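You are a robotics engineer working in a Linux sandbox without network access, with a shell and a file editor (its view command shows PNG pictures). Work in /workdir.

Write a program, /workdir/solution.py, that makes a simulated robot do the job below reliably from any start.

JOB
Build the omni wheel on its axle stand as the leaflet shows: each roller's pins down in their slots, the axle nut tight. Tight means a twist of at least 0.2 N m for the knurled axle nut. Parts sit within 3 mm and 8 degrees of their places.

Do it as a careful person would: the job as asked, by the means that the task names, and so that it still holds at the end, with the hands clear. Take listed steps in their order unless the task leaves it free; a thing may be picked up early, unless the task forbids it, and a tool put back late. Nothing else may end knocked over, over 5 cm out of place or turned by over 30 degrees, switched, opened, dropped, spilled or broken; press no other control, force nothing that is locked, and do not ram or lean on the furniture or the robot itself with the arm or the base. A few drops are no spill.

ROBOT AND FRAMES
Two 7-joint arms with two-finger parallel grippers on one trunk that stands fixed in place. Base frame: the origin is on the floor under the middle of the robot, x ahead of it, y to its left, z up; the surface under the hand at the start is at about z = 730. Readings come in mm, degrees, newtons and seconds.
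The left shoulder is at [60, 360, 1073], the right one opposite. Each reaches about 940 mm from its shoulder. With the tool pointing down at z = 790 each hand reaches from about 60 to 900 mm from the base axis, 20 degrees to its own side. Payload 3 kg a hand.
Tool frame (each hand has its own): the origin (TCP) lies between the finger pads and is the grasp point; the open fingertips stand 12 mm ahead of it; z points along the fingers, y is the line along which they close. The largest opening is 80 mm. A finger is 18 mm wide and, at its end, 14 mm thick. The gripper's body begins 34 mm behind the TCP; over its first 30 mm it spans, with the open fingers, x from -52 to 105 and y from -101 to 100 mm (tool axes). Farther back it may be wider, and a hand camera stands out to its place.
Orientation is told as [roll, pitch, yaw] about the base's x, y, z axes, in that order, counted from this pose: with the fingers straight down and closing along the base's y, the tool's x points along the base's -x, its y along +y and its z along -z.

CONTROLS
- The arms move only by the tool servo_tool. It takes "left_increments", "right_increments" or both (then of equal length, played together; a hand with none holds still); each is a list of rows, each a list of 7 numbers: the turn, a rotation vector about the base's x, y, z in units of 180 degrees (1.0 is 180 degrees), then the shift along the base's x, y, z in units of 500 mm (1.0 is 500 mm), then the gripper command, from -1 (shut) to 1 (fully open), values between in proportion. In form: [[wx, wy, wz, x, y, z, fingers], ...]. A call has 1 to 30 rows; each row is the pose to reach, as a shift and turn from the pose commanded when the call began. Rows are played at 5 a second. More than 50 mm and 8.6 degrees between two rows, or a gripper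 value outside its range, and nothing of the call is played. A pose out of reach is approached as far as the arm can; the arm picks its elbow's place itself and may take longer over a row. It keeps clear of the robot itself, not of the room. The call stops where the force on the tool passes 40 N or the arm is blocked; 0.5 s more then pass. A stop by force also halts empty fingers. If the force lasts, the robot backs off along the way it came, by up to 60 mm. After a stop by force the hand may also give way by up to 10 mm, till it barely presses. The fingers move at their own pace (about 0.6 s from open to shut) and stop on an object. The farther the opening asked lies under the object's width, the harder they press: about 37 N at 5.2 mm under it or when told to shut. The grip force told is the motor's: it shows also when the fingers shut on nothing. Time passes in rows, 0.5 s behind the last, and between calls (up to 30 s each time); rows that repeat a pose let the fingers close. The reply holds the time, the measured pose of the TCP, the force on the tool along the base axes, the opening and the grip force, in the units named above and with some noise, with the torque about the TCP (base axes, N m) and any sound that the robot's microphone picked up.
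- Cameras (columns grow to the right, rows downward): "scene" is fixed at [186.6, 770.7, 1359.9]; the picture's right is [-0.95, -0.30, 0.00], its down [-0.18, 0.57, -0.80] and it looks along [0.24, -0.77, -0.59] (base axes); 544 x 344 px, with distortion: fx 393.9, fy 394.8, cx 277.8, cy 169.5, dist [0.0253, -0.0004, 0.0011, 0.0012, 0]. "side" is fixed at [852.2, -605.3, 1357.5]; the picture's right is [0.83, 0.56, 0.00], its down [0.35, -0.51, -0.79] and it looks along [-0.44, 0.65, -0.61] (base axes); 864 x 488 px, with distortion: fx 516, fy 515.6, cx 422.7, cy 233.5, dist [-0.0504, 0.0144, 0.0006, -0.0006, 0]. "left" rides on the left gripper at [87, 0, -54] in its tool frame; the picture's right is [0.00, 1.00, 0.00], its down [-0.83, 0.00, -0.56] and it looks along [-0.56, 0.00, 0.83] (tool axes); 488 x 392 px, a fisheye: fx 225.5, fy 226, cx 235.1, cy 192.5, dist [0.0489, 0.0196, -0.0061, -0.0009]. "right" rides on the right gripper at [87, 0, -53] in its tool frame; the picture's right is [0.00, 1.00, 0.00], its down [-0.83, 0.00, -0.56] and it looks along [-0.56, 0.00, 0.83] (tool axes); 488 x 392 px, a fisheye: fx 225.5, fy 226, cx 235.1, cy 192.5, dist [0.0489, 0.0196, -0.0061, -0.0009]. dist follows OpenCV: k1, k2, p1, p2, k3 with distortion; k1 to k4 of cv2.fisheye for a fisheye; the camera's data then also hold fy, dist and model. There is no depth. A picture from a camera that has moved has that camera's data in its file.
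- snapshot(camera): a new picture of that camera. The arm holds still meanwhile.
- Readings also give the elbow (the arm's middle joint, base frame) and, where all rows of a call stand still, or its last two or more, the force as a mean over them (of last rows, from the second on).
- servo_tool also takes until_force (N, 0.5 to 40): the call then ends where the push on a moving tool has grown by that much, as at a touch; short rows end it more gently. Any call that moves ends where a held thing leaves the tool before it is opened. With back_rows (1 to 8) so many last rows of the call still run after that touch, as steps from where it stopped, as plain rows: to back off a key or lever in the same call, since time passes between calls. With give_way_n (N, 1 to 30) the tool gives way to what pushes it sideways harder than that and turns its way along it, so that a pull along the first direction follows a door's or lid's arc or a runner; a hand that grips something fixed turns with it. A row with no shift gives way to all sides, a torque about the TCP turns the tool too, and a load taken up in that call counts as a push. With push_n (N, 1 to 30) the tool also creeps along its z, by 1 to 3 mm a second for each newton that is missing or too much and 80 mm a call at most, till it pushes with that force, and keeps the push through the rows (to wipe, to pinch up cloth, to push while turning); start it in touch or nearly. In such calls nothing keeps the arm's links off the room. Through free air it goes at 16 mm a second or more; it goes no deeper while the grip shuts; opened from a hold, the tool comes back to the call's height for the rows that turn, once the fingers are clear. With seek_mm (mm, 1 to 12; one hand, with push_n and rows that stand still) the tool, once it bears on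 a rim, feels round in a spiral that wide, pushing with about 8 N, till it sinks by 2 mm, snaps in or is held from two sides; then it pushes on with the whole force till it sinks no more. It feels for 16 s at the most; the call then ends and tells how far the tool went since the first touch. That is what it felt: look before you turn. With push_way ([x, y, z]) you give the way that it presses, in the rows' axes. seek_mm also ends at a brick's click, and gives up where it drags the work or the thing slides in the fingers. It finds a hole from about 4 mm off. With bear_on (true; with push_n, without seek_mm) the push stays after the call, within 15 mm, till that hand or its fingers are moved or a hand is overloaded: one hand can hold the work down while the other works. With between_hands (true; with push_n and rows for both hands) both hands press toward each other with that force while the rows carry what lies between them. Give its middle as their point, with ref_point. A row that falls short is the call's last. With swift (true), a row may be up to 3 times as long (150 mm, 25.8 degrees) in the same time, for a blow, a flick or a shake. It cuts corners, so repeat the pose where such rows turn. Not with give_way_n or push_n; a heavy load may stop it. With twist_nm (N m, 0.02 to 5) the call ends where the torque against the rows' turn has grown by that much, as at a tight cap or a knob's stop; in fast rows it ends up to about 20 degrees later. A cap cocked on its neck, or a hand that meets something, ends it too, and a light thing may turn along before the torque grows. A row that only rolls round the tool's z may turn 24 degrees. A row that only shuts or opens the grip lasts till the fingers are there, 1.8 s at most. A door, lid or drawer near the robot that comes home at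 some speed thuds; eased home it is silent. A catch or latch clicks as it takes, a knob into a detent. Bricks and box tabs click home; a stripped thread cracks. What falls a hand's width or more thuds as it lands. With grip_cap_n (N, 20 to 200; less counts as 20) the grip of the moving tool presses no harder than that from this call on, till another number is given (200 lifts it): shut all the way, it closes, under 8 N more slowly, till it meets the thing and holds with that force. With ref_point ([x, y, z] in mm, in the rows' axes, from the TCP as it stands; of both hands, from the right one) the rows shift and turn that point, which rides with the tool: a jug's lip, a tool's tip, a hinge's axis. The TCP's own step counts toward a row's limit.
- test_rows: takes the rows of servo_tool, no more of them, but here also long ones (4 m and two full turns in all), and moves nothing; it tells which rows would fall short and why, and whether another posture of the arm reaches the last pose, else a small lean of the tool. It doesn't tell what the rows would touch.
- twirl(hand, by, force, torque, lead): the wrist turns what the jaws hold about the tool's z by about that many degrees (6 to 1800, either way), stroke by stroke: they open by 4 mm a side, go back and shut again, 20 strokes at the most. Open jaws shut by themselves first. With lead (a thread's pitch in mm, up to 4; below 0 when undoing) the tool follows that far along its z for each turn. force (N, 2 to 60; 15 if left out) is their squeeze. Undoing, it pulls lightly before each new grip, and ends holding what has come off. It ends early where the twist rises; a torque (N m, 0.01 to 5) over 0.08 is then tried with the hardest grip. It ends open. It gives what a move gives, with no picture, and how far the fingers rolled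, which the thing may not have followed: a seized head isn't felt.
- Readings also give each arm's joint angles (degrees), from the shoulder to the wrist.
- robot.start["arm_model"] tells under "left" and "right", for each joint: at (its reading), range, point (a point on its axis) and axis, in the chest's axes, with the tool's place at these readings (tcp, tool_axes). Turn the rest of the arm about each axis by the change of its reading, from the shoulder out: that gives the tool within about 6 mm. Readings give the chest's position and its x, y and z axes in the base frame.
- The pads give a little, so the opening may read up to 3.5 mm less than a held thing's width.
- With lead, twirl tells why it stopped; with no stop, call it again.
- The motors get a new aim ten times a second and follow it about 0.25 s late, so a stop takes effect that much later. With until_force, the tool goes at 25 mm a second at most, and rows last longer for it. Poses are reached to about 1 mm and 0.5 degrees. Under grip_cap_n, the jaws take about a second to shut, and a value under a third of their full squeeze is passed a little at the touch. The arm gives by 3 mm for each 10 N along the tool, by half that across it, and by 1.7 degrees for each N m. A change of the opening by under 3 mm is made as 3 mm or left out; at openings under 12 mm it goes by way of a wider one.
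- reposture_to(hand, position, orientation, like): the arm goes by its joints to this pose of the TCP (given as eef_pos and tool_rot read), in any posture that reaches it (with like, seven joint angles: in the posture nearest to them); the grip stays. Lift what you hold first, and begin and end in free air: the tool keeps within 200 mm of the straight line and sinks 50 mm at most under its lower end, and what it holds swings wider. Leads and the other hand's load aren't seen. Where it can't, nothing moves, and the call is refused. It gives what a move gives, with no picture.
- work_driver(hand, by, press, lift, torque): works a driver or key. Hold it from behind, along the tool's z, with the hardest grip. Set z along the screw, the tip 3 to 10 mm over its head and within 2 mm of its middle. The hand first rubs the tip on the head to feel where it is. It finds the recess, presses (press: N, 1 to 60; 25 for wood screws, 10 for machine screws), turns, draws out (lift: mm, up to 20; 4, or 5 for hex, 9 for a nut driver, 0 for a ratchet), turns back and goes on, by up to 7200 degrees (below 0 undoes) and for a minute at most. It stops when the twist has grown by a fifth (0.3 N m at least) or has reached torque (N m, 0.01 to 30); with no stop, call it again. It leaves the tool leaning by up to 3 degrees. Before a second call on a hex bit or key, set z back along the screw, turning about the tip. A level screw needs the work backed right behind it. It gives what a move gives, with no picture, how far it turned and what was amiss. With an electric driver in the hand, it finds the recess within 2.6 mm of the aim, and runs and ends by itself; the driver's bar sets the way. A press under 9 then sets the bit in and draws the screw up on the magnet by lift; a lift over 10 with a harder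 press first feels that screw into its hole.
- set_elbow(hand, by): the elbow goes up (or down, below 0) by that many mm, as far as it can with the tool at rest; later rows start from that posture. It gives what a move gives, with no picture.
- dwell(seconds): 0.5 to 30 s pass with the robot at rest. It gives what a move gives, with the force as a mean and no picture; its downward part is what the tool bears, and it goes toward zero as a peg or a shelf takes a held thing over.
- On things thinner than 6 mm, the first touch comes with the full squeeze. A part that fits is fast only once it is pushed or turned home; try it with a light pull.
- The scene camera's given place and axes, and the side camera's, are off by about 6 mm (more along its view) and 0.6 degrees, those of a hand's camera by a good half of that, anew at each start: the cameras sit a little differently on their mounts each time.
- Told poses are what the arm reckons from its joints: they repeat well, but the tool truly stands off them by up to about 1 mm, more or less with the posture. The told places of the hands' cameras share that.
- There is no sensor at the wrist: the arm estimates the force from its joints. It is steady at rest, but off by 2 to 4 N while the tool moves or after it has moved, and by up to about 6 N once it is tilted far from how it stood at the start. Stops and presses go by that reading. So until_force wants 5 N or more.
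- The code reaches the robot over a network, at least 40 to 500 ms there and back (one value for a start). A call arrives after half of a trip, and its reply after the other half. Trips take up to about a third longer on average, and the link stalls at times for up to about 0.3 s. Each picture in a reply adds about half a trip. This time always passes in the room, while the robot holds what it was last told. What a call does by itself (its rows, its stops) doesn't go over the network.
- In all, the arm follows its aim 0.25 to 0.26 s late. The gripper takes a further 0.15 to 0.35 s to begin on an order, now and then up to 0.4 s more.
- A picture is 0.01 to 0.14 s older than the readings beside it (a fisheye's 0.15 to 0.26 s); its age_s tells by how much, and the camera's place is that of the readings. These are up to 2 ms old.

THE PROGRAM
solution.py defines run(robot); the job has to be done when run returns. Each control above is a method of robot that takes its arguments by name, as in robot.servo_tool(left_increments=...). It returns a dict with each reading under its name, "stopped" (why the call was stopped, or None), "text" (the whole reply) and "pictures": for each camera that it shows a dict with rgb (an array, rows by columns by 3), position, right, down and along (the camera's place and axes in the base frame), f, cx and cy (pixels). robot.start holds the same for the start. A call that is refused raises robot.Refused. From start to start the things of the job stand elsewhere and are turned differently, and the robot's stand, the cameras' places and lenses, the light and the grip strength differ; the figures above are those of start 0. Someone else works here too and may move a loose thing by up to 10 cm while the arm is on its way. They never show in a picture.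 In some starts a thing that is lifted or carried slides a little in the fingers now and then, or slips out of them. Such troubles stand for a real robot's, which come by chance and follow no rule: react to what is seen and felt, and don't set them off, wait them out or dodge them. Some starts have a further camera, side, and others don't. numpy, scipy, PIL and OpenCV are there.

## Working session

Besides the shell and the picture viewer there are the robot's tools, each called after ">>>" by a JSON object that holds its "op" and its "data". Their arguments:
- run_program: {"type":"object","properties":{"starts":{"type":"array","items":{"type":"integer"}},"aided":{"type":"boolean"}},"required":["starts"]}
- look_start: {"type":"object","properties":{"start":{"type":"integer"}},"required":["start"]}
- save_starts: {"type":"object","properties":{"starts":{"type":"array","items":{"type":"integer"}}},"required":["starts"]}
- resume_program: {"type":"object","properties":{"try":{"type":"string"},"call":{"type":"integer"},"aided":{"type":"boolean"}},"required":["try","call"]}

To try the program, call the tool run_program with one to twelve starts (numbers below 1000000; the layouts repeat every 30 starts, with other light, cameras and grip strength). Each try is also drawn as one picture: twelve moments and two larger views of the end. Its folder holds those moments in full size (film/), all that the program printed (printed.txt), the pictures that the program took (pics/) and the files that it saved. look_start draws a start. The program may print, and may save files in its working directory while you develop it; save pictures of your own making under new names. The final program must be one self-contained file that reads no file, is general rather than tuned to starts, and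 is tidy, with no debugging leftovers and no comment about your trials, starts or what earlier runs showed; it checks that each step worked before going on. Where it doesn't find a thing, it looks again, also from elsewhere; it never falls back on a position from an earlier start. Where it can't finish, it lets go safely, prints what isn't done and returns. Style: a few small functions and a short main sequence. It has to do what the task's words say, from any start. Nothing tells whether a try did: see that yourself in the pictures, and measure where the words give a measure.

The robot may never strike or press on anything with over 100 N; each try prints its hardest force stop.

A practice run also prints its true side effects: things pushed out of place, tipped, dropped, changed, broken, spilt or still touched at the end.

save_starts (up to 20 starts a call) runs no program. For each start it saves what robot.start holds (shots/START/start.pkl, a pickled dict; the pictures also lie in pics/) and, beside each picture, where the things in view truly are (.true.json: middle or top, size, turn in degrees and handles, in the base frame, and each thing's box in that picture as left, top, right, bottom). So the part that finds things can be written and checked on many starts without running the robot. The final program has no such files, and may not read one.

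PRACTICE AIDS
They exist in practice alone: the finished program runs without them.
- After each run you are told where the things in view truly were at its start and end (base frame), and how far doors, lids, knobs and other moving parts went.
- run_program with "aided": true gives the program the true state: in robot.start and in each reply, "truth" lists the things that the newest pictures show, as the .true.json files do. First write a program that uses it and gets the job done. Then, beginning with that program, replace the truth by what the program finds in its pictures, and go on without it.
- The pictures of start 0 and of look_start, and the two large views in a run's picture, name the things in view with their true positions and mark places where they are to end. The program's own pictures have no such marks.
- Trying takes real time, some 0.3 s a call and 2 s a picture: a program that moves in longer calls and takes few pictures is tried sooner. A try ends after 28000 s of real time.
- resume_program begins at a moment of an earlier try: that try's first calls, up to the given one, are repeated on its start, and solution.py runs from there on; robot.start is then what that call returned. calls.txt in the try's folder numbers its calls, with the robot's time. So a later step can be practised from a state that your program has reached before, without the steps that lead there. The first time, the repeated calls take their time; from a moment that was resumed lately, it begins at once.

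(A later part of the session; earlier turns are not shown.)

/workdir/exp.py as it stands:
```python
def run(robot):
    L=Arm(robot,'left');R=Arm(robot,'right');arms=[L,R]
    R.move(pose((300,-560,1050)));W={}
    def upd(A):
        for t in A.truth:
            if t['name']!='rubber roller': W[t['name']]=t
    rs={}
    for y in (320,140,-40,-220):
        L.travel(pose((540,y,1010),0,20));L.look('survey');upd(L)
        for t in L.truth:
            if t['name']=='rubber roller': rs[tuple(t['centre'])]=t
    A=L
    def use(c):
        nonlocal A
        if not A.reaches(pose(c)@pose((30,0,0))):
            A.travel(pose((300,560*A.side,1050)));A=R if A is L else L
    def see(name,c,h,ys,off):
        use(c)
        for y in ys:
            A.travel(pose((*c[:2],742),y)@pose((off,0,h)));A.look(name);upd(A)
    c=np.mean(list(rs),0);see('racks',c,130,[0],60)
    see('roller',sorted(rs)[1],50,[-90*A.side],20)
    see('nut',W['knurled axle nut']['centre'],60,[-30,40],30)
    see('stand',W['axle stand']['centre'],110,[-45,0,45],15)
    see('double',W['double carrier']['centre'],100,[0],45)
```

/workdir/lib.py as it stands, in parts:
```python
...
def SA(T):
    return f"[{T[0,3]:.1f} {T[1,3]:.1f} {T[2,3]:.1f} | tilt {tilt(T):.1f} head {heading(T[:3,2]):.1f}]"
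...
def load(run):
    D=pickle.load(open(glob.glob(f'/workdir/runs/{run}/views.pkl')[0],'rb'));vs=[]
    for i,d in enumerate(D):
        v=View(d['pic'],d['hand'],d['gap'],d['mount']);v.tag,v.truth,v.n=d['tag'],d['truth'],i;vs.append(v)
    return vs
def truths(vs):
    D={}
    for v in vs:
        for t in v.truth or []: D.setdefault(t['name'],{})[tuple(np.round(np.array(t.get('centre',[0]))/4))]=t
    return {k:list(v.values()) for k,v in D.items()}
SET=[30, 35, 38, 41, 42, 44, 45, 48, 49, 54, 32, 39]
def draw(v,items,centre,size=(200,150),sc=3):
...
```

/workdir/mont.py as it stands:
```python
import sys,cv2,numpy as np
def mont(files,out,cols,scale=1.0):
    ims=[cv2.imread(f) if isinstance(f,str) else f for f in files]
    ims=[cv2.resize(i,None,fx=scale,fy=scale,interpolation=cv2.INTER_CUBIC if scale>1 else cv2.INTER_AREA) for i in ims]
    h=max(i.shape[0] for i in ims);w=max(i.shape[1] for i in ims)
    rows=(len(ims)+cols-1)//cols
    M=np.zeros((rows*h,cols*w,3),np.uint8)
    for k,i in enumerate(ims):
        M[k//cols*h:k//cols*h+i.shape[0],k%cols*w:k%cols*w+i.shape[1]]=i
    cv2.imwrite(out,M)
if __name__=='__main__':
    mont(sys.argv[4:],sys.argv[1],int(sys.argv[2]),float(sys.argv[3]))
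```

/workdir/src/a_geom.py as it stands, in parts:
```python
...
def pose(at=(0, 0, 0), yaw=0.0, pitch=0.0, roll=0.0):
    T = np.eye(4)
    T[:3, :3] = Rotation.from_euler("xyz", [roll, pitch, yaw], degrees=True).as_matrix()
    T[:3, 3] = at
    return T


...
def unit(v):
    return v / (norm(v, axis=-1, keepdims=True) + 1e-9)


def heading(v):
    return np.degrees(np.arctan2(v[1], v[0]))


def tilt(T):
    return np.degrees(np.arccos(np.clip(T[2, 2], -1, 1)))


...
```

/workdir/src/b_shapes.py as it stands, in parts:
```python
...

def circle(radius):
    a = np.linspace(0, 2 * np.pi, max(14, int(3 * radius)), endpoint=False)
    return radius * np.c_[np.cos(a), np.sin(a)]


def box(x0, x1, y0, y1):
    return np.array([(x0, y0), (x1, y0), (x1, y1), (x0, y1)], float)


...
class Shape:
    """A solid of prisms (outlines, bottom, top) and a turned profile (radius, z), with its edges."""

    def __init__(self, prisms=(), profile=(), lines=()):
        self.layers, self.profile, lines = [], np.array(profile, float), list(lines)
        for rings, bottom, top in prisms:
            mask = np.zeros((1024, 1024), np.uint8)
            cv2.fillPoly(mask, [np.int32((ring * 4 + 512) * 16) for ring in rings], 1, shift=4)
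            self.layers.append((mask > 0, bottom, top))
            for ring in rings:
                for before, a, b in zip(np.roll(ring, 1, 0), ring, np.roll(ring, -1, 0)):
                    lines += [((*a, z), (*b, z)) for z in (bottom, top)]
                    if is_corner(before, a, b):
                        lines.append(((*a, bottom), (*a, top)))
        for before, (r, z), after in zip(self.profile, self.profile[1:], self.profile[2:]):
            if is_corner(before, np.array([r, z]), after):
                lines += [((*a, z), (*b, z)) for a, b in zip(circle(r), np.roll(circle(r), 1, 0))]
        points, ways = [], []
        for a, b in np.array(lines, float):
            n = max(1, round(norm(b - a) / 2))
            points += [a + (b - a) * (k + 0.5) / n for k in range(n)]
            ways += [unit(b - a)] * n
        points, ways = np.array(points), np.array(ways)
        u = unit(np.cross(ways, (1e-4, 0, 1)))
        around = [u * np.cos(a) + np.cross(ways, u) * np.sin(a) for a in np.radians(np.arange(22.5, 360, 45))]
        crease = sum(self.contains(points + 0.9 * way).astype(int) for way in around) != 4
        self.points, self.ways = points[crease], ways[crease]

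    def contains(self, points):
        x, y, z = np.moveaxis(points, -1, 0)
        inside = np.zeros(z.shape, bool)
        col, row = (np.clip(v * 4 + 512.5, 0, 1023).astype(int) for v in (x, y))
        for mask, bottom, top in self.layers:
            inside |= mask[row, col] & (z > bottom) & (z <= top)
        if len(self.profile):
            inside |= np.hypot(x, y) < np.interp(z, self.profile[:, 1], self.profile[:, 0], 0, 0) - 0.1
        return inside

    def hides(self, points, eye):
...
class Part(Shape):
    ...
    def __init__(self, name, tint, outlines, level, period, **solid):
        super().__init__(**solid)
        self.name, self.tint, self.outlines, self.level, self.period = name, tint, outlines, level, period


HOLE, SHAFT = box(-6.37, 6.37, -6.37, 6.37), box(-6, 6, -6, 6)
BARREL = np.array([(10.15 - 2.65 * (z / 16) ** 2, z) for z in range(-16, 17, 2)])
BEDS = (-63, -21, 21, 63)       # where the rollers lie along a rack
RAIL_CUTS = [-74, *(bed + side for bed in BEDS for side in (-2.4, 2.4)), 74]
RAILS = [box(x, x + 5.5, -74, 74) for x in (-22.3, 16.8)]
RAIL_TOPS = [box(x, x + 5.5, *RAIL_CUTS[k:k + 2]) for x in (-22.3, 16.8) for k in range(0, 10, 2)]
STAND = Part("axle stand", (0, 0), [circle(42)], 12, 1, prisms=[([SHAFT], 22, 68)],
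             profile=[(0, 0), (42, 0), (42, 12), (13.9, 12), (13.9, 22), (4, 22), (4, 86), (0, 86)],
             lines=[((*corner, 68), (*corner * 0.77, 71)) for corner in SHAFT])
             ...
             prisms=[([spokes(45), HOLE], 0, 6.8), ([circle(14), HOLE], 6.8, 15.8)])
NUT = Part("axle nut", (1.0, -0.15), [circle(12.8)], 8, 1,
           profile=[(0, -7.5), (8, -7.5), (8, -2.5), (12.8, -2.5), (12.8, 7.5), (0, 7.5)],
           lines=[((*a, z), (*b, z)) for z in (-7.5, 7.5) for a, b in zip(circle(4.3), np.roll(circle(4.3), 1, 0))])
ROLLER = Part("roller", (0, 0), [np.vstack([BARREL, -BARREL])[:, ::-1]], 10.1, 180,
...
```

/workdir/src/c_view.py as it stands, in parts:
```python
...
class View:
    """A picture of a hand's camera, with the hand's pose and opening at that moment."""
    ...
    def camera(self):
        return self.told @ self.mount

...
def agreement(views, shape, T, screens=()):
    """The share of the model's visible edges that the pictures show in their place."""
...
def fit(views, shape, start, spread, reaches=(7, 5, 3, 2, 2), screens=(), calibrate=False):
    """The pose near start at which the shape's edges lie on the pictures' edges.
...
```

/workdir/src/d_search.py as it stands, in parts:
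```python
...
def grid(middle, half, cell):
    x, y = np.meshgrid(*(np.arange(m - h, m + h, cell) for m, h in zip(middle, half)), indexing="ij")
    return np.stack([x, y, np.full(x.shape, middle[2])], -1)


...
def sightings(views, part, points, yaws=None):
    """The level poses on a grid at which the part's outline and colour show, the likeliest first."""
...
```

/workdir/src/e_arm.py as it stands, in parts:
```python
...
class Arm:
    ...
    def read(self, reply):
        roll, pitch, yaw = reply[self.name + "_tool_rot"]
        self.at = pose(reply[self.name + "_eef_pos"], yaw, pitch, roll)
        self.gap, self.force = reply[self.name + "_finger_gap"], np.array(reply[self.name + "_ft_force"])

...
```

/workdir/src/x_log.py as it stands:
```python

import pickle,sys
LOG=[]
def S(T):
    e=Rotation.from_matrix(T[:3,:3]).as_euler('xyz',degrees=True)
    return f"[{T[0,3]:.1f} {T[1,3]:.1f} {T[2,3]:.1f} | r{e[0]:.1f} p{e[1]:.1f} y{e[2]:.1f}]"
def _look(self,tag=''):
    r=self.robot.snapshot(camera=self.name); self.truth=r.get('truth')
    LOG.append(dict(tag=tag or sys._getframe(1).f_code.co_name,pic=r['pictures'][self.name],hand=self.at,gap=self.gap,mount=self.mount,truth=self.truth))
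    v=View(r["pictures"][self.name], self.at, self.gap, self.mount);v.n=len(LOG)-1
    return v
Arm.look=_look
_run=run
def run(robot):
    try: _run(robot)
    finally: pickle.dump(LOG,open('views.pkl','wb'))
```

View /workdir/v/a.jpg

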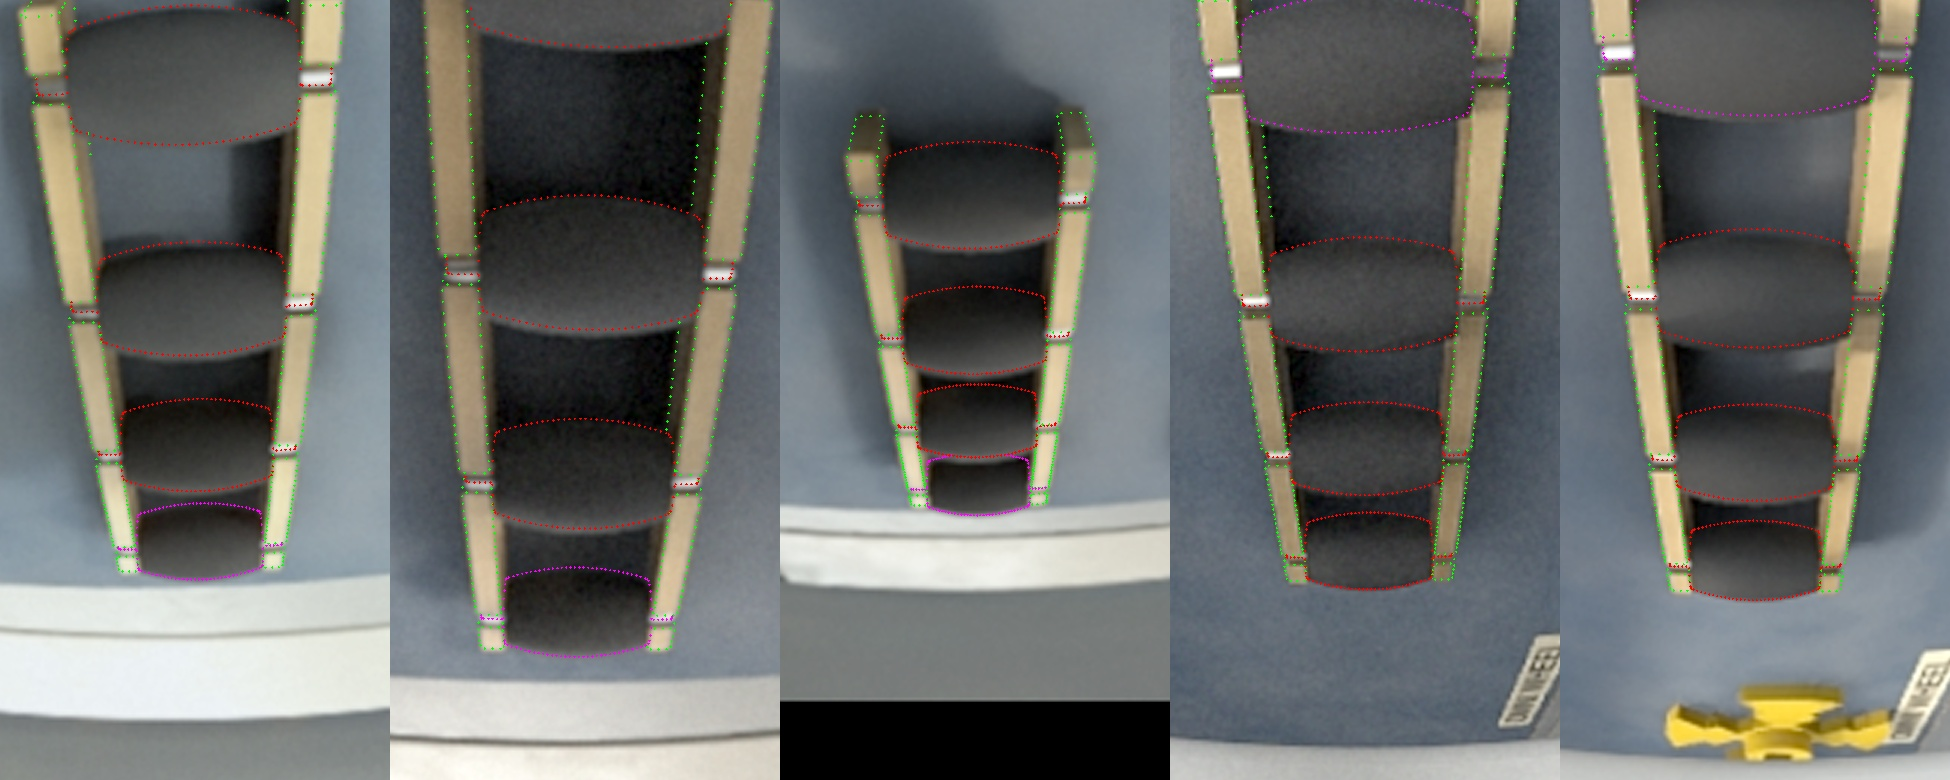

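```bash
cd /workdir && cat > t7.py <<'EOF'
from lib import *
import time
FLAT=(6,6,1.5,.7,.7,10)
for s in SET:
    vs=load(f'019_start{s}')
    st=[v for v in vs if v.tag=='stand'];W=truths(st[-1:])['axle stand'][0]
    fit(st,STAND,pose((*W['centre'][:2],742),W['yaw']),FLAT,(9,7,5,3,2,2),calibrate=True)
    v=[v for v in vs if v.tag=='nut'];W=truths(v)['knurled axle nut'][0];t=time.time()
    c=[x for z in (738,744,750,756) for x in sightings(v,NUT,grid((*W['centre'][:2],z),(60,60),1.5))[:1]];T0=max(c,key=lambda x:x[1])[0]
    R=[]
    for o in [(0,0),(0,180)]+[(y,p) for y in range(0,360,45) for p in (45,90,135)]:
        T=fit(v,NUT,T0@pose((0,0,0),*o),(6,6,6,30,30,30),(10,7,5,3,2,2));R.append((agreement(v,NUT,T),T))
    R.sort(key=lambda x:-x[0]);b=R[0][1];same=[r for r in R if r[1][:3,2]@b[:3,2]>.95];oth=[r for r in R if r[1][:3,2]@b[:3,2]<=.95]
    print(s,W['tilt'],[round(x[1],2) for x in c],(T0[:3,3]-W['centre']).round(0),'->',(b[:3,3]-W['centre']).round(1),f'tilt {tilt(b):.0f} h {heading(b[:,2]):.0f} ag {R[0][0]:.2f} x{len(same)}; next {oth[0][0]:.2f} tilt {tilt(oth[0][1]):.0f}  {time.time()-t:.1f}s')
EOF
python3 t7.py
```

```text
30 180 [np.float64(0.9), np.float64(0.81), np.float64(0.59), np.float64(0.41)] [-2.  0.  1.] -> [-0.2 -0.4 -5.4] tilt 3 h 53 ag 0.91 x3; next 0.82 tilt 30  0.7s
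35 0 [np.float64(0.43), np.float64(0.49), np.float64(0.72), np.float64(0.84)] [-2.  2.  7.] -> [-0.5  1.  -0.9] tilt 2 h -29 ag 0.75 x1; next 0.70 tilt 19  0.7s
38 0 [np.float64(0.52), np.float64(0.58), np.float64(0.75), np.float64(0.89)] [2. 0. 7.] -> [ 1.3 -0.7  0.3] tilt 1 h 139 ag 0.99 x1; next 0.71 tilt 39  0.7s
41 90 [np.float64(0.54), np.float64(0.58), np.float64(0.46), np.float64(0.28)] [0. 0. 1.] -> [ 0.2 -0.2 -0.3] tilt 91 h 179 ag 0.82 x1; next 0.53 tilt 47  0.7s
42 0 [np.float64(0.82), np.float64(0.89), np.float64(0.66), np.float64(0.42)] [ 0. -2.  7.] -> [ 0.5 -1.4 -1.3] tilt 1 h 143 ag 0.97 x1; next 0.69 tilt 36  0.7s
44 0 [np.float64(0.68), np.float64(0.87), np.float64(0.65), np.float64(0.36)] [ 0. -2.  7.] -> [ 0.2 -1.1  0.4] tilt 2 h 18 ag 0.95 x2; next 0.79 tilt 33  0.7s
45 68 [np.float64(0.45), np.float64(0.48), np.float64(0.46), np.float64(0.36)] [ 0. -2.  1.] -> [ 0.8  0.6 -0.1] tilt 68 h -90 ag 0.89 x2; next 0.62 tilt 31  0.7s
48 31 [np.float64(0.6), np.float64(0.73), np.float64(0.78), np.float64(0.54)] [-6.  0.  9.] -> [-2.2 -0.8  0.9] tilt 33 h 158 ag 0.91 x4; next 0.65 tilt 24  0.7s
49 23 [np.float64(0.56), np.float64(0.73), np.float64(0.79), np.float64(0.54)] [-3. -2. 10.] -> [-0.2 -1.8  0.9] tilt 22 h -178 ag 0.86 x4; next 0.60 tilt 37  0.7s
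54 0 [np.float64(0.5), np.float64(0.58), np.float64(0.72), np.float64(0.89)] [-2.  0.  7.] -> [-1.   0.4  0.5] tilt 1 h 17 ag 0.86 x1; next 0.68 tilt 38  0.7s
32 0 [np.float64(0.47), np.float64(0.54), np.float64(0.74), np.float64(0.86)] [0. 2. 7.] -> [ 0.9  1.4 -1.1] tilt 2 h 160 ag 0.92 x1; next 0.66 tilt 35  0.7s
39 0 [np.float64(0.38), np.float64(0.52), np.float64(0.62), np.float64(0.86)] [0. 2. 7.] -> [-0.2  1.6  1.2] tilt 1 h 13 ag 0.95 x1; next 0.69 tilt 40  0.7s
```

```bash
cd /workdir && python3 - <<'EOF'
p='src/b_shapes.py';s=open(p).read()
s=s.replace("[-74, *(bed + side for bed in BEDS for side in (-2.4, 2.4)), 74]","[-75, *(bed + side for bed in BEDS for side in (-2.5, 2.5)), 75]").replace("x + 5.5, -74, 74","x + 5, -75, 75").replace("x + 5.5","x + 5").replace("(-22.3, 16.8)","(-21.8, 16.8)")
s=s.replace('''def circle(radius):
    a = np.linspace(0, 2 * np.pi, max(14, int(3 * radius)), endpoint=False)''','''def circle(radius, corners=14):
    a = np.linspace(0, 2 * np.pi, max(corners, int(3 * radius)), endpoint=False)''')
s=s.replace("zip(circle(4.3), np.roll(circle(4.3), 1, 0))","zip(BORE, np.roll(BORE, 1, 0))").replace("HOLE, SHAFT = box(-6.37, 6.37, -6.37, 6.37), box(-6, 6, -6, 6)","HOLE, SHAFT, BORE = box(-6.37, 6.37, -6.37, 6.37), box(-6, 6, -6, 6), circle(4.0, 40)")
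open(p,'w').write(s)
EOF
cat > t8.py <<'EOF'
from lib import *
from mont import mont
FLAT=(6,6,1.5,.7,.7,10);ims=[];data=[]
for s,p in ((30,180),(38,0),(42,0),(35,0),(45,68),(54,0)):
    vs=load(f'019_start{s}')
    st=[v for v in vs if v.tag=='stand'];W=truths(st[-1:])['axle stand'][0]
    fit(st,STAND,pose((*W['centre'][:2],742),W['yaw']),FLAT,(9,7,5,3,2,2),calibrate=True)
    v=[v for v in vs if v.tag=='nut'];W=truths(v)['knurled axle nut'][0]
    T=fit(v,NUT,pose(W['centre'],-90,p),(6,6,6,3,3,3),(10,7,5,3,2,2));print(s,SA(T),agreement(v,NUT,T));data.append((v,T))
    ims+=[draw(x,[(NUT,T)],T[:3,3],(64,64),5) for x in v]
mont(ims,'v/a.jpg',6)
def nut(R,rb,hb,rt,rbt): return Shape(profile=[(0,-7.5),(rb,-7.5),(rb,hb),(R,hb),(R,7.5),(0,7.5)],lines=[((*a,z),(*b,z)) for z,r in ((-7.5,rbt),(7.5,rt)) for a,b in zip(circle(r,40),np.roll(circle(r,40),1,0))])
p=[12.8,8,-2.5,4,4]
def sc(p):
    R=nut(*p);return np.mean([agreement(v,R,fit(v,R,T,(6,6,5,2,2,10),(3,2))) for v,T in data])
for i in range(5):
    ds=np.array([-.6,-.3,0,.3,.6]);r=[sc([x+d*(j==i) for j,x in enumerate(p)]) for d in ds];p[i]+=ds[np.argmax(r)];print(i,np.round(r,3),np.round(p,2))
EOF
python3 t8.py
```

```text
30 [505.9 -353.3 736.4 | tilt 178.2 head -4.9] 0.7374545335769653
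38 [401.2 21.3 749.4 | tilt 0.8 head 121.9] 0.9801324605941772
42 [646.6 66.6 735.6 | tilt 1.2 head 150.5] 0.9615218043327332
35 [679.7 -45.0 748.1 | tilt 1.7 head -31.6] 0.7616168260574341
45 [536.8 -388.4 742.9 | tilt 68.5 head -90.2] 0.8802488446235657
54 [376.0 244.5 749.4 | tilt 0.7 head 31.4] 0.8697595596313477
0 [0.62  0.838 0.864 0.741 0.592] [12.8  8.  -2.5  4.   4. ]
1 [0.837 0.852 0.864 0.867 0.866] [12.8  8.3 -2.5  4.   4. ]
2 [0.845 0.858 0.867 0.868 0.864] [12.8  8.3 -2.2  4.   4. ]
3 [0.868 0.868 0.868 0.868 0.868] [12.8  8.3 -2.2  3.4  4. ]
4 [0.868 0.868 0.868 0.868 0.868] [12.8  8.3 -2.2  3.4  3.4]
```

View /workdir/v/a.jpg

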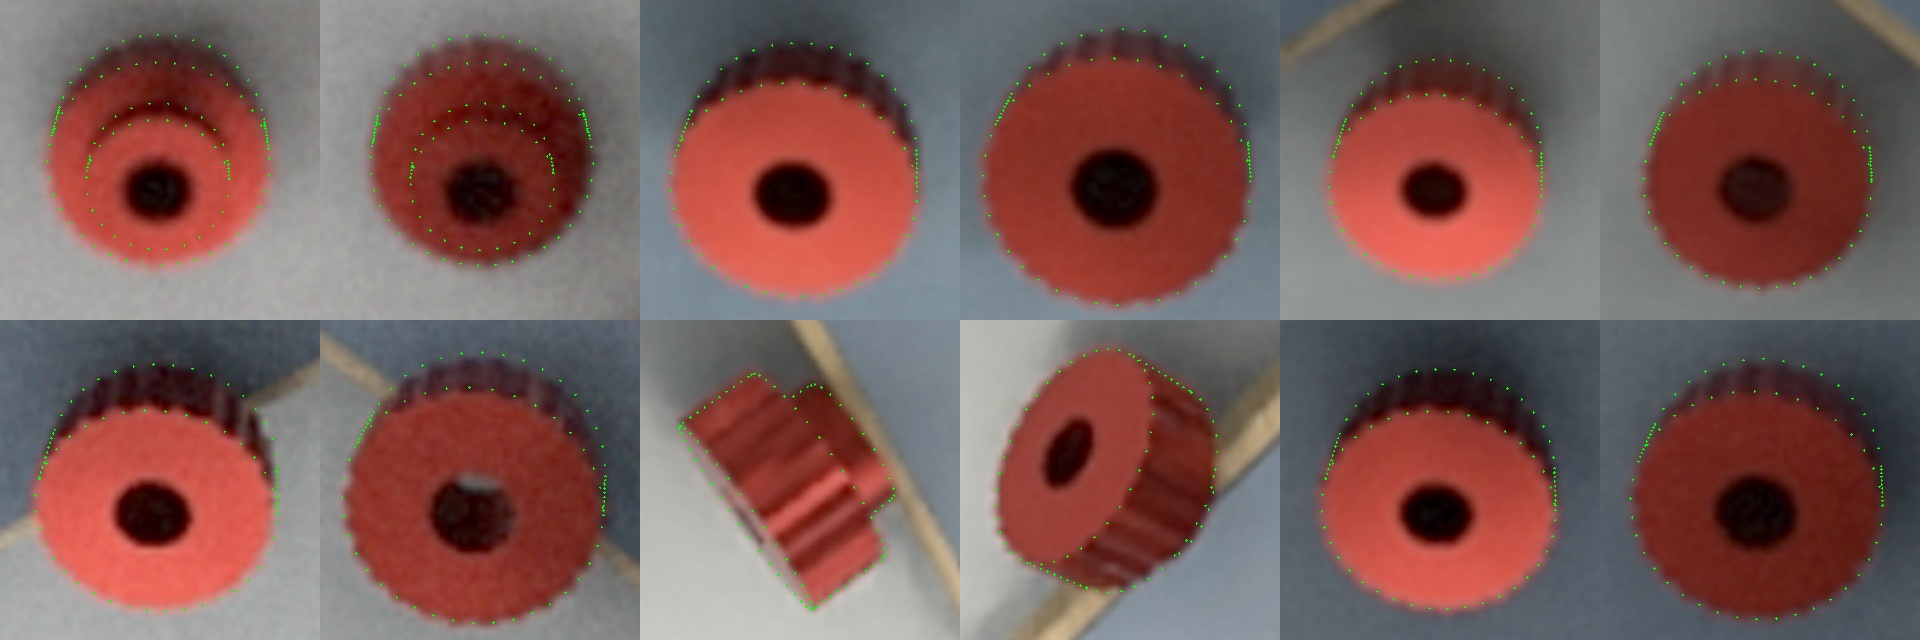

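```bash
cd /workdir && python3 - <<'EOF'
p='src/b_shapes.py';s=open(p).read()
s=s.replace('''def box(x0''','''def hoop(radius, z, corners=14):
    ring = circle(radius, corners)
    return [((*a, z), (*b, z)) for a, b in zip(ring, np.roll(ring, 1, 0))]


def box(x0''',1)
s=s.replace('''    def __init__(self, prisms=(), profile=(), lines=()):
        self.layers, self.profile, lines = [], np.array(profile, float), list(lines)''','''    def __init__(self, prisms=(), profile=(), bore=0.0, lines=()):
        self.layers, self.profile, self.bore, lines = [], np.array(profile, float), bore, list(lines)''')
s=s.replace("lines += [((*a, z), (*b, z)) for a, b in zip(circle(r), np.roll(circle(r), 1, 0))]","lines += hoop(r, z)")
s=s.replace("        return inside\n","        return inside & (np.hypot(x, y) >= self.bore)\n")
s=s.replace("HOLE, SHAFT, BORE = box(-6.37, 6.37, -6.37, 6.37), box(-6, 6, -6, 6), circle(4.0, 40)","HOLE, SHAFT = box(-6.37, 6.37, -6.37, 6.37), box(-6, 6, -6, 6)")
s=s.replace("lines=[((*a, z), (*b, z)) for z in (-7.5, 7.5) for a, b in zip(BORE, np.roll(BORE, 1, 0))])","bore=4.2, lines=hoop(4.2, -7.5, 40) + hoop(4.2, 7.5, 40))")
s=s.replace("(12.8, -2.5), (12.8, 7.5)","(12.7, -2.5), (12.7, 7.5)").replace("circle(12.8)","circle(12.7)")
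open(p,'w').write(s)
EOF
cat > t7.py <<'EOF'
from lib import *
import time
FLAT=(6,6,1.5,.7,.7,10)
def go(s,v,W):
    t=time.time();T0=sightings(v,NUT,grid((*W['centre'][:2],750),(60,60),1.5))[0][0]
    R=[];ray=unit(sum(unit(x.camera()[:3,3]-T0[:3,3]) for x in v))
    for o in [(0,0),(0,180)]+[(y,p) for y in range(0,360,45) for p in (40,90,140)]:
      for dz in (-2,-10):
        T=fit(v,NUT,pose(T0[:3,3]+ray/ray[2]*dz,*o),(6,6,6,30,30,30),(10,7,5,3,2,2));R.append((agreement(v,NUT,T),T))
    R.sort(key=lambda x:-x[0]);b=R[0][1];same=[r for r in R if r[1][:3,2]@b[:3,2]>.95];oth=[r for r in R if r[1][:3,2]@b[:3,2]<=.95];fl=[r for r in R if r[1][:3,2]@b[:3,2]<=-.5]
    print(s,W['tilt'],'->',(b[:3,3]-W['centre']).round(1),f'tilt {tilt(b):.0f} h {heading(b[:,2]):.0f} ag {R[0][0]:.2f} x{len(same)}; next {oth[0][0]:.2f} tilt {tilt(oth[0][1]):.0f} flipped {fl[0][0]:.2f} {time.time()-t:.1f}s')
for s in SET:
    vs=load(f'019_start{s}')
    st=[v for v in vs if v.tag=='stand'];W=truths(st[-1:])['axle stand'][0]
    fit(st,STAND,pose((*W['centre'][:2],742),W['yaw']),FLAT,(9,7,5,3,2,2),calibrate=True)
    v=[v for v in vs if v.tag=='nut'];W=truths(v)['knurled axle nut'][0];go(s,v,W)
D=pickle.load(open('runs/008_start0/views.pkl','rb'));W=dict(centre=[506,-353,737],tilt=180)
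for d in D:
    pic=d['pic'];H=np.eye(4);H[:3,3]=d['p'];H[:3,:3]=d['R'].as_matrix() if hasattr(d['R'],'as_matrix') else d['R']
    v=View(pic,H,80,np.eye(4));e=v.camera()[:3,3]-W['centre']
    if norm(e)<200: print(d['name'],norm(e).round(),np.degrees(np.arccos(unit(e)[2])).round(),end=' ');go(0,[v],W)
EOF
python3 t7.py
```

```text
30 180 -> [-0.1 -0.3 -0.2] tilt 178 h -156 ag 0.70 x4; next 0.59 tilt 18 flipped 0.59 1.6s
35 0 -> [-0.2  1.  -0.7] tilt 1 h -134 ag 0.86 x5; next 0.49 tilt 45 flipped 0.43 1.6s
38 0 -> [ 1.4 -0.7  0.4] tilt 1 h 129 ag 0.94 x5; next 0.57 tilt 23 flipped 0.40 1.6s
41 90 -> [ 0.1 -0.2 -0.2] tilt 91 h 179 ag 0.84 x2; next 0.51 tilt 56 flipped 0.34 1.6s
42 0 -> [ 0.5 -1.5 -1.2] tilt 2 h 105 ag 0.94 x4; next 0.58 tilt 26 flipped 0.45 1.6s
44 0 -> [ 0.3 -1.1  0.5] tilt 1 h -54 ag 0.95 x7; next 0.54 tilt 31 flipped 0.44 1.6s
45 68 -> [0.7 0.4 0.1] tilt 68 h -91 ag 0.80 x4; next 0.46 tilt 34 flipped 0.35 1.6s
48 31 -> [-2.4 -0.6  0.8] tilt 31 h 160 ag 0.91 x9; next 0.58 tilt 18 flipped 0.50 1.5s
49 23 -> [-0.3 -2.   0.9] tilt 22 h 178 ag 0.84 x7; next 0.64 tilt 32 flipped 0.49 1.5s
54 0 -> [-1.1  0.5  0.7] tilt 1 h 24 ag 0.89 x3; next 0.53 tilt 24 flipped 0.40 1.4s
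32 0 -> [ 0.9  1.3 -1. ] tilt 1 h 131 ag 0.88 x7; next 0.54 tilt 26 flipped 0.39 1.5s
39 0 -> [-0.2  1.5  1.3] tilt 1 h 65 ag 0.95 x4; next 0.45 tilt 28 flipped 0.40 1.4sTraceback (most recent call last):
  File "/workdir/t7.py", line 19, in <module>
    pic=d['pic'];H=np.eye(4);H[:3,3]=d['p'];H[:3,:3]=d['R'].as_matrix() if hasattr(d['R'],'as_matrix') else d['R']
                                     ~^^^^^
KeyError: 'p'
```

```bash
cd /workdir && ls && ls src runs | head -80 && cat mk.sh && cat src/a_geom.py src/b_shapes.py
```

```text
base.py
exp.py
exp_full.py
exp_stack.py
fitdim.py
geo.py
lib.py
mk.sh
mont.py
old
pics
runs
shots
show.py
solution.py
src
start0
t1.py
t2.py
t3.py
t4.py
t5.py
t6.py
t7.py
t8.py
tab.py
v
runs:
002_start1
004_start0
005_start6
006_start6
007_start6
008_start0
009_start6
010_start6
011_start10
011_start21
011_start22
011_start23
011_start6
011_start7
012_start7
013_start7
014_start7
015_start7
016_start7
017_start7
018_start7
019_start30
019_start32
019_start35
019_start38
019_start39
019_start41
019_start42
019_start44
019_start45
019_start48
019_start49
019_start54

src:
a_geom.py
b_shapes.py
c_view.py
d_search.py
e_arm.py
x_log.py
cat src/[a-e]_*.py exp.py src/x_log.py > solution.py
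"""Builds the omni wheel: carrier, four rollers, double carrier, four rollers, cover, nut.

Poses are 4 x 4 matrices in mm. A hand's own frame has z up when the fingers point down, the
fingers closing along y and the camera on the -x side. Every part is measured by fitting the
edges of its model to the pictures of a hand camera, where it lies, in the fingers and in place.
"""
import cv2
import numpy as np
from numpy.linalg import inv, norm
from scipy import ndimage
from scipy.spatial.transform import Rotation

TABLE, BOARD = 730.0, 742.0     # heights of the two surfaces
TIP = 12.0                      # the fingertips stand this far under the TCP
CLEAR = 868.0                   # at this height the hand and its load pass over the axle
REACH = 775.0                   # how far from its shoulder a hand works


class Failed(Exception):
    """A step can't be finished."""


# ---------------------------------------------------------------- geometry

def pose(at=(0, 0, 0), yaw=0.0, pitch=0.0, roll=0.0):
    T = np.eye(4)
    T[:3, :3] = Rotation.from_euler("xyz", [roll, pitch, yaw], degrees=True).as_matrix()
    T[:3, 3] = at
    return T


def nudged(T, shift=(0, 0, 0), turn=(0, 0, 0)):
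    """T shifted, and turned about its own origin, in the axes that it is given in."""
    T = T.copy()
    T[:3, :3] = Rotation.from_rotvec(turn, degrees=True).as_matrix() @ T[:3, :3]
    T[:3, 3] += shift
    return T


def raised(T, by):
    return nudged(T, (0, 0, by))


def between(A, B):
    """The shift and the turn (degrees) that take A to B, as six numbers."""
    return np.r_[B[:3, 3] - A[:3, 3], Rotation.from_matrix(B[:3, :3] @ A[:3, :3].T).as_rotvec(degrees=True)]


def carry(T, points):
    return points @ T[:3, :3].T + T[:3, 3]


def unit(v):
    return v / (norm(v, axis=-1, keepdims=True) + 1e-9)


def heading(v):
    return np.degrees(np.arctan2(v[1], v[0]))


def tilt(T):
    return np.degrees(np.arccos(np.clip(T[2, 2], -1, 1)))


def wrap(angle, period=360.0):
    return (angle + period / 2) % period - period / 2


# ---------------------------------------------------------------- models of the parts

def circle(radius, corners=14):
    a = np.linspace(0, 2 * np.pi, max(corners, int(3 * radius)), endpoint=False)
    return radius * np.c_[np.cos(a), np.sin(a)]


def hoop(radius, z, corners=14):
    ring = circle(radius, corners)
    return [((*a, z), (*b, z)) for a, b in zip(ring, np.roll(ring, 1, 0))]


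def box(x0, x1, y0, y1):
    return np.array([(x0, y0), (x1, y0), (x1, y1), (x0, y1)], float)


def spokes(yaw, slots=False):
    """A plate's outline: four stepped notches, the first of them towards yaw."""
    side = [(15.5, 10), (28.6, 10), (28.6, 16.75)]
    if slots:
        side += [(37.15, 16.75), (37.15, 22.1), (41.85, 22.1), (41.85, 16.75)]
    a = np.radians(np.linspace(20.1, 69.9, 20))
    quarter = np.vstack([side, 48.72 * np.c_[np.cos(a), np.sin(a)], np.array(side)[::-1, ::-1]])
    return np.vstack([quarter @ pose(yaw=yaw + 90 * k)[:2, :2].T for k in range(4)])


def is_corner(before, point, after):
    return unit(point - before) @ unit(after - point) < 0.8


class Shape:
    """A solid of prisms (outlines, bottom, top) and a turned profile (radius, z), with its edges."""

    def __init__(self, prisms=(), profile=(), bore=0.0, lines=()):
        self.layers, self.profile, self.bore, lines = [], np.array(profile, float), bore, list(lines)
        for rings, bottom, top in prisms:
            mask = np.zeros((1024, 1024), np.uint8)
            cv2.fillPoly(mask, [np.int32((ring * 4 + 512) * 16) for ring in rings], 1, shift=4)
            self.layers.append((mask > 0, bottom, top))
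            for ring in rings:
                for before, a, b in zip(np.roll(ring, 1, 0), ring, np.roll(ring, -1, 0)):
                    lines += [((*a, z), (*b, z)) for z in (bottom, top)]
                    if is_corner(before, a, b):
                        lines.append(((*a, bottom), (*a, top)))
        for before, (r, z), after in zip(self.profile, self.profile[1:], self.profile[2:]):
            if is_corner(before, np.array([r, z]), after):
                lines += hoop(r, z)
        points, ways = [], []
        for a, b in np.array(lines, float):
            n = max(1, round(norm(b - a) / 2))
            points += [a + (b - a) * (k + 0.5) / n for k in range(n)]
            ways += [unit(b - a)] * n
        points, ways = np.array(points), np.array(ways)
        u = unit(np.cross(ways, (1e-4, 0, 1)))
        around = [u * np.cos(a) + np.cross(ways, u) * np.sin(a) for a in np.radians(np.arange(22.5, 360, 45))]
        crease = sum(self.contains(points + 0.9 * way).astype(int) for way in around) != 4
        self.points, self.ways = points[crease], ways[crease]

    def contains(self, points):
        x, y, z = np.moveaxis(points, -1, 0)
        inside = np.zeros(z.shape, bool)
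        col, row = (np.clip(v * 4 + 512.5, 0, 1023).astype(int) for v in (x, y))
        for mask, bottom, top in self.layers:
            inside |= mask[row, col] & (z > bottom) & (z <= top)
        if len(self.profile):
            inside |= np.hypot(x, y) < np.interp(z, self.profile[:, 1], self.profile[:, 0], 0, 0) - 0.1
        return inside & (np.hypot(x, y) >= self.bore)

    def hides(self, points, eye):
        steps = np.geomspace(1.2, 100, 50)[:, None]
        return self.contains(points[:, None] + unit(eye - points)[:, None] * steps).any(1)

    def edges(self, eye):
        """Points on the creases and silhouettes that are seen from eye, and their directions."""
        points, ways = [self.points], [self.ways]
        for (r0, z0), (r1, z1) in zip(self.profile, self.profile[1:]):
            if z1 - z0 < 1:
                continue
            slope = (r1 - r0) / (z1 - z0)
            z = np.arange(z0 + 0.5, z1, 1.0)
            r = r0 + slope * (z - z0)
            cos = (r + slope * (eye[2] - z)) / (np.hypot(*eye[:2]) + 1e-9)
            r, z, cos = (v[abs(cos) < 1] for v in (r, z, cos))
            for side in (-1, 1):
                a = np.radians(heading(eye)) + side * np.arccos(cos)
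                points.append(np.c_[r * np.cos(a), r * np.sin(a), z])
                ways.append(np.c_[slope * np.cos(a), slope * np.sin(a), np.ones(len(a))])
        points, ways = np.vstack(points), np.vstack(ways)
        seen = ~self.hides(points, eye)
        return points[seen], ways[seen]


class Part(Shape):
    """A shape with what tells it in a picture: its colour, and its outlines seen from above.

    tint is the logarithm of red and of blue over green, level the outlines' height over the
    surface, and period the turn after which they look the same.
    """

    def __init__(self, name, tint, outlines, level, period, **solid):
        super().__init__(**solid)
        self.name, self.tint, self.outlines, self.level, self.period = name, tint, outlines, level, period


HOLE, SHAFT = box(-6.37, 6.37, -6.37, 6.37), box(-6, 6, -6, 6)
BARREL = np.array([(10.15 - 2.65 * (z / 16) ** 2, z) for z in range(-16, 17, 2)])
BEDS = (-63, -21, 21, 63)       # where the rollers lie along a rack
RAIL_CUTS = [-75, *(bed + side for bed in BEDS for side in (-2.5, 2.5)), 75]
RAILS = [box(x, x + 5, -75, 75) for x in (-21.8, 16.8)]
RAIL_TOPS = [box(x, x + 5, *RAIL_CUTS[k:k + 2]) for x in (-21.8, 16.8) for k in range(0, 10, 2)]

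STAND = Part("axle stand", (0, 0), [circle(42)], 12, 1, prisms=[([SHAFT], 22, 68)],
             profile=[(0, 0), (42, 0), (42, 12), (13.9, 12), (13.9, 22), (4, 22), (4, 86), (0, 86)],
             lines=[((*corner, 68), (*corner * 0.77, 71)) for corner in SHAFT])
CARRIER = Part("roller carrier", (-0.8, 0), [spokes(0), HOLE], 13.9, 90,
               prisms=[([spokes(0), HOLE], 0, 8.7), ([spokes(0, True), HOLE], 8.7, 13.9)])
DOUBLE = Part("double carrier", (0, -0.04), [spokes(45), HOLE], 20.8, 90,
              prisms=[([spokes(0), HOLE], 0, 6.9), ([spokes(45), HOLE], 6.9, 15.6), ([spokes(45, True), HOLE], 15.6, 20.8)])
COVER = Part("cover", (0.18, -1.0), [spokes(45), HOLE], 6.8, 90,
             prisms=[([spokes(45), HOLE], 0, 6.8), ([circle(14), HOLE], 6.8, 15.8)])
NUT = Part("axle nut", (1.0, -0.15), [circle(12.7)], 8, 1,
           profile=[(0, -7.5), (8, -7.5), (8, -2.5), (12.7, -2.5), (12.7, 7.5), (0, 7.5)],
           bore=4.2, lines=hoop(4.2, -7.5, 40) + hoop(4.2, 7.5, 40))
ROLLER = Part("roller", (0, 0), [np.vstack([BARREL, -BARREL])[:, ::-1]], 10.1, 180,
              profile=[(0, -21.5), (1.9, -21.5), (1.9, -16), *BARREL, (1.9, 16), (1.9, 21.5), (0, 21.5)])
RACK = Part("roller rack", (0.12, -0.2), RAIL_TOPS, 14, 180, prisms=[(RAILS, 0, 9), (RAIL_TOPS, 9, 14)])
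```

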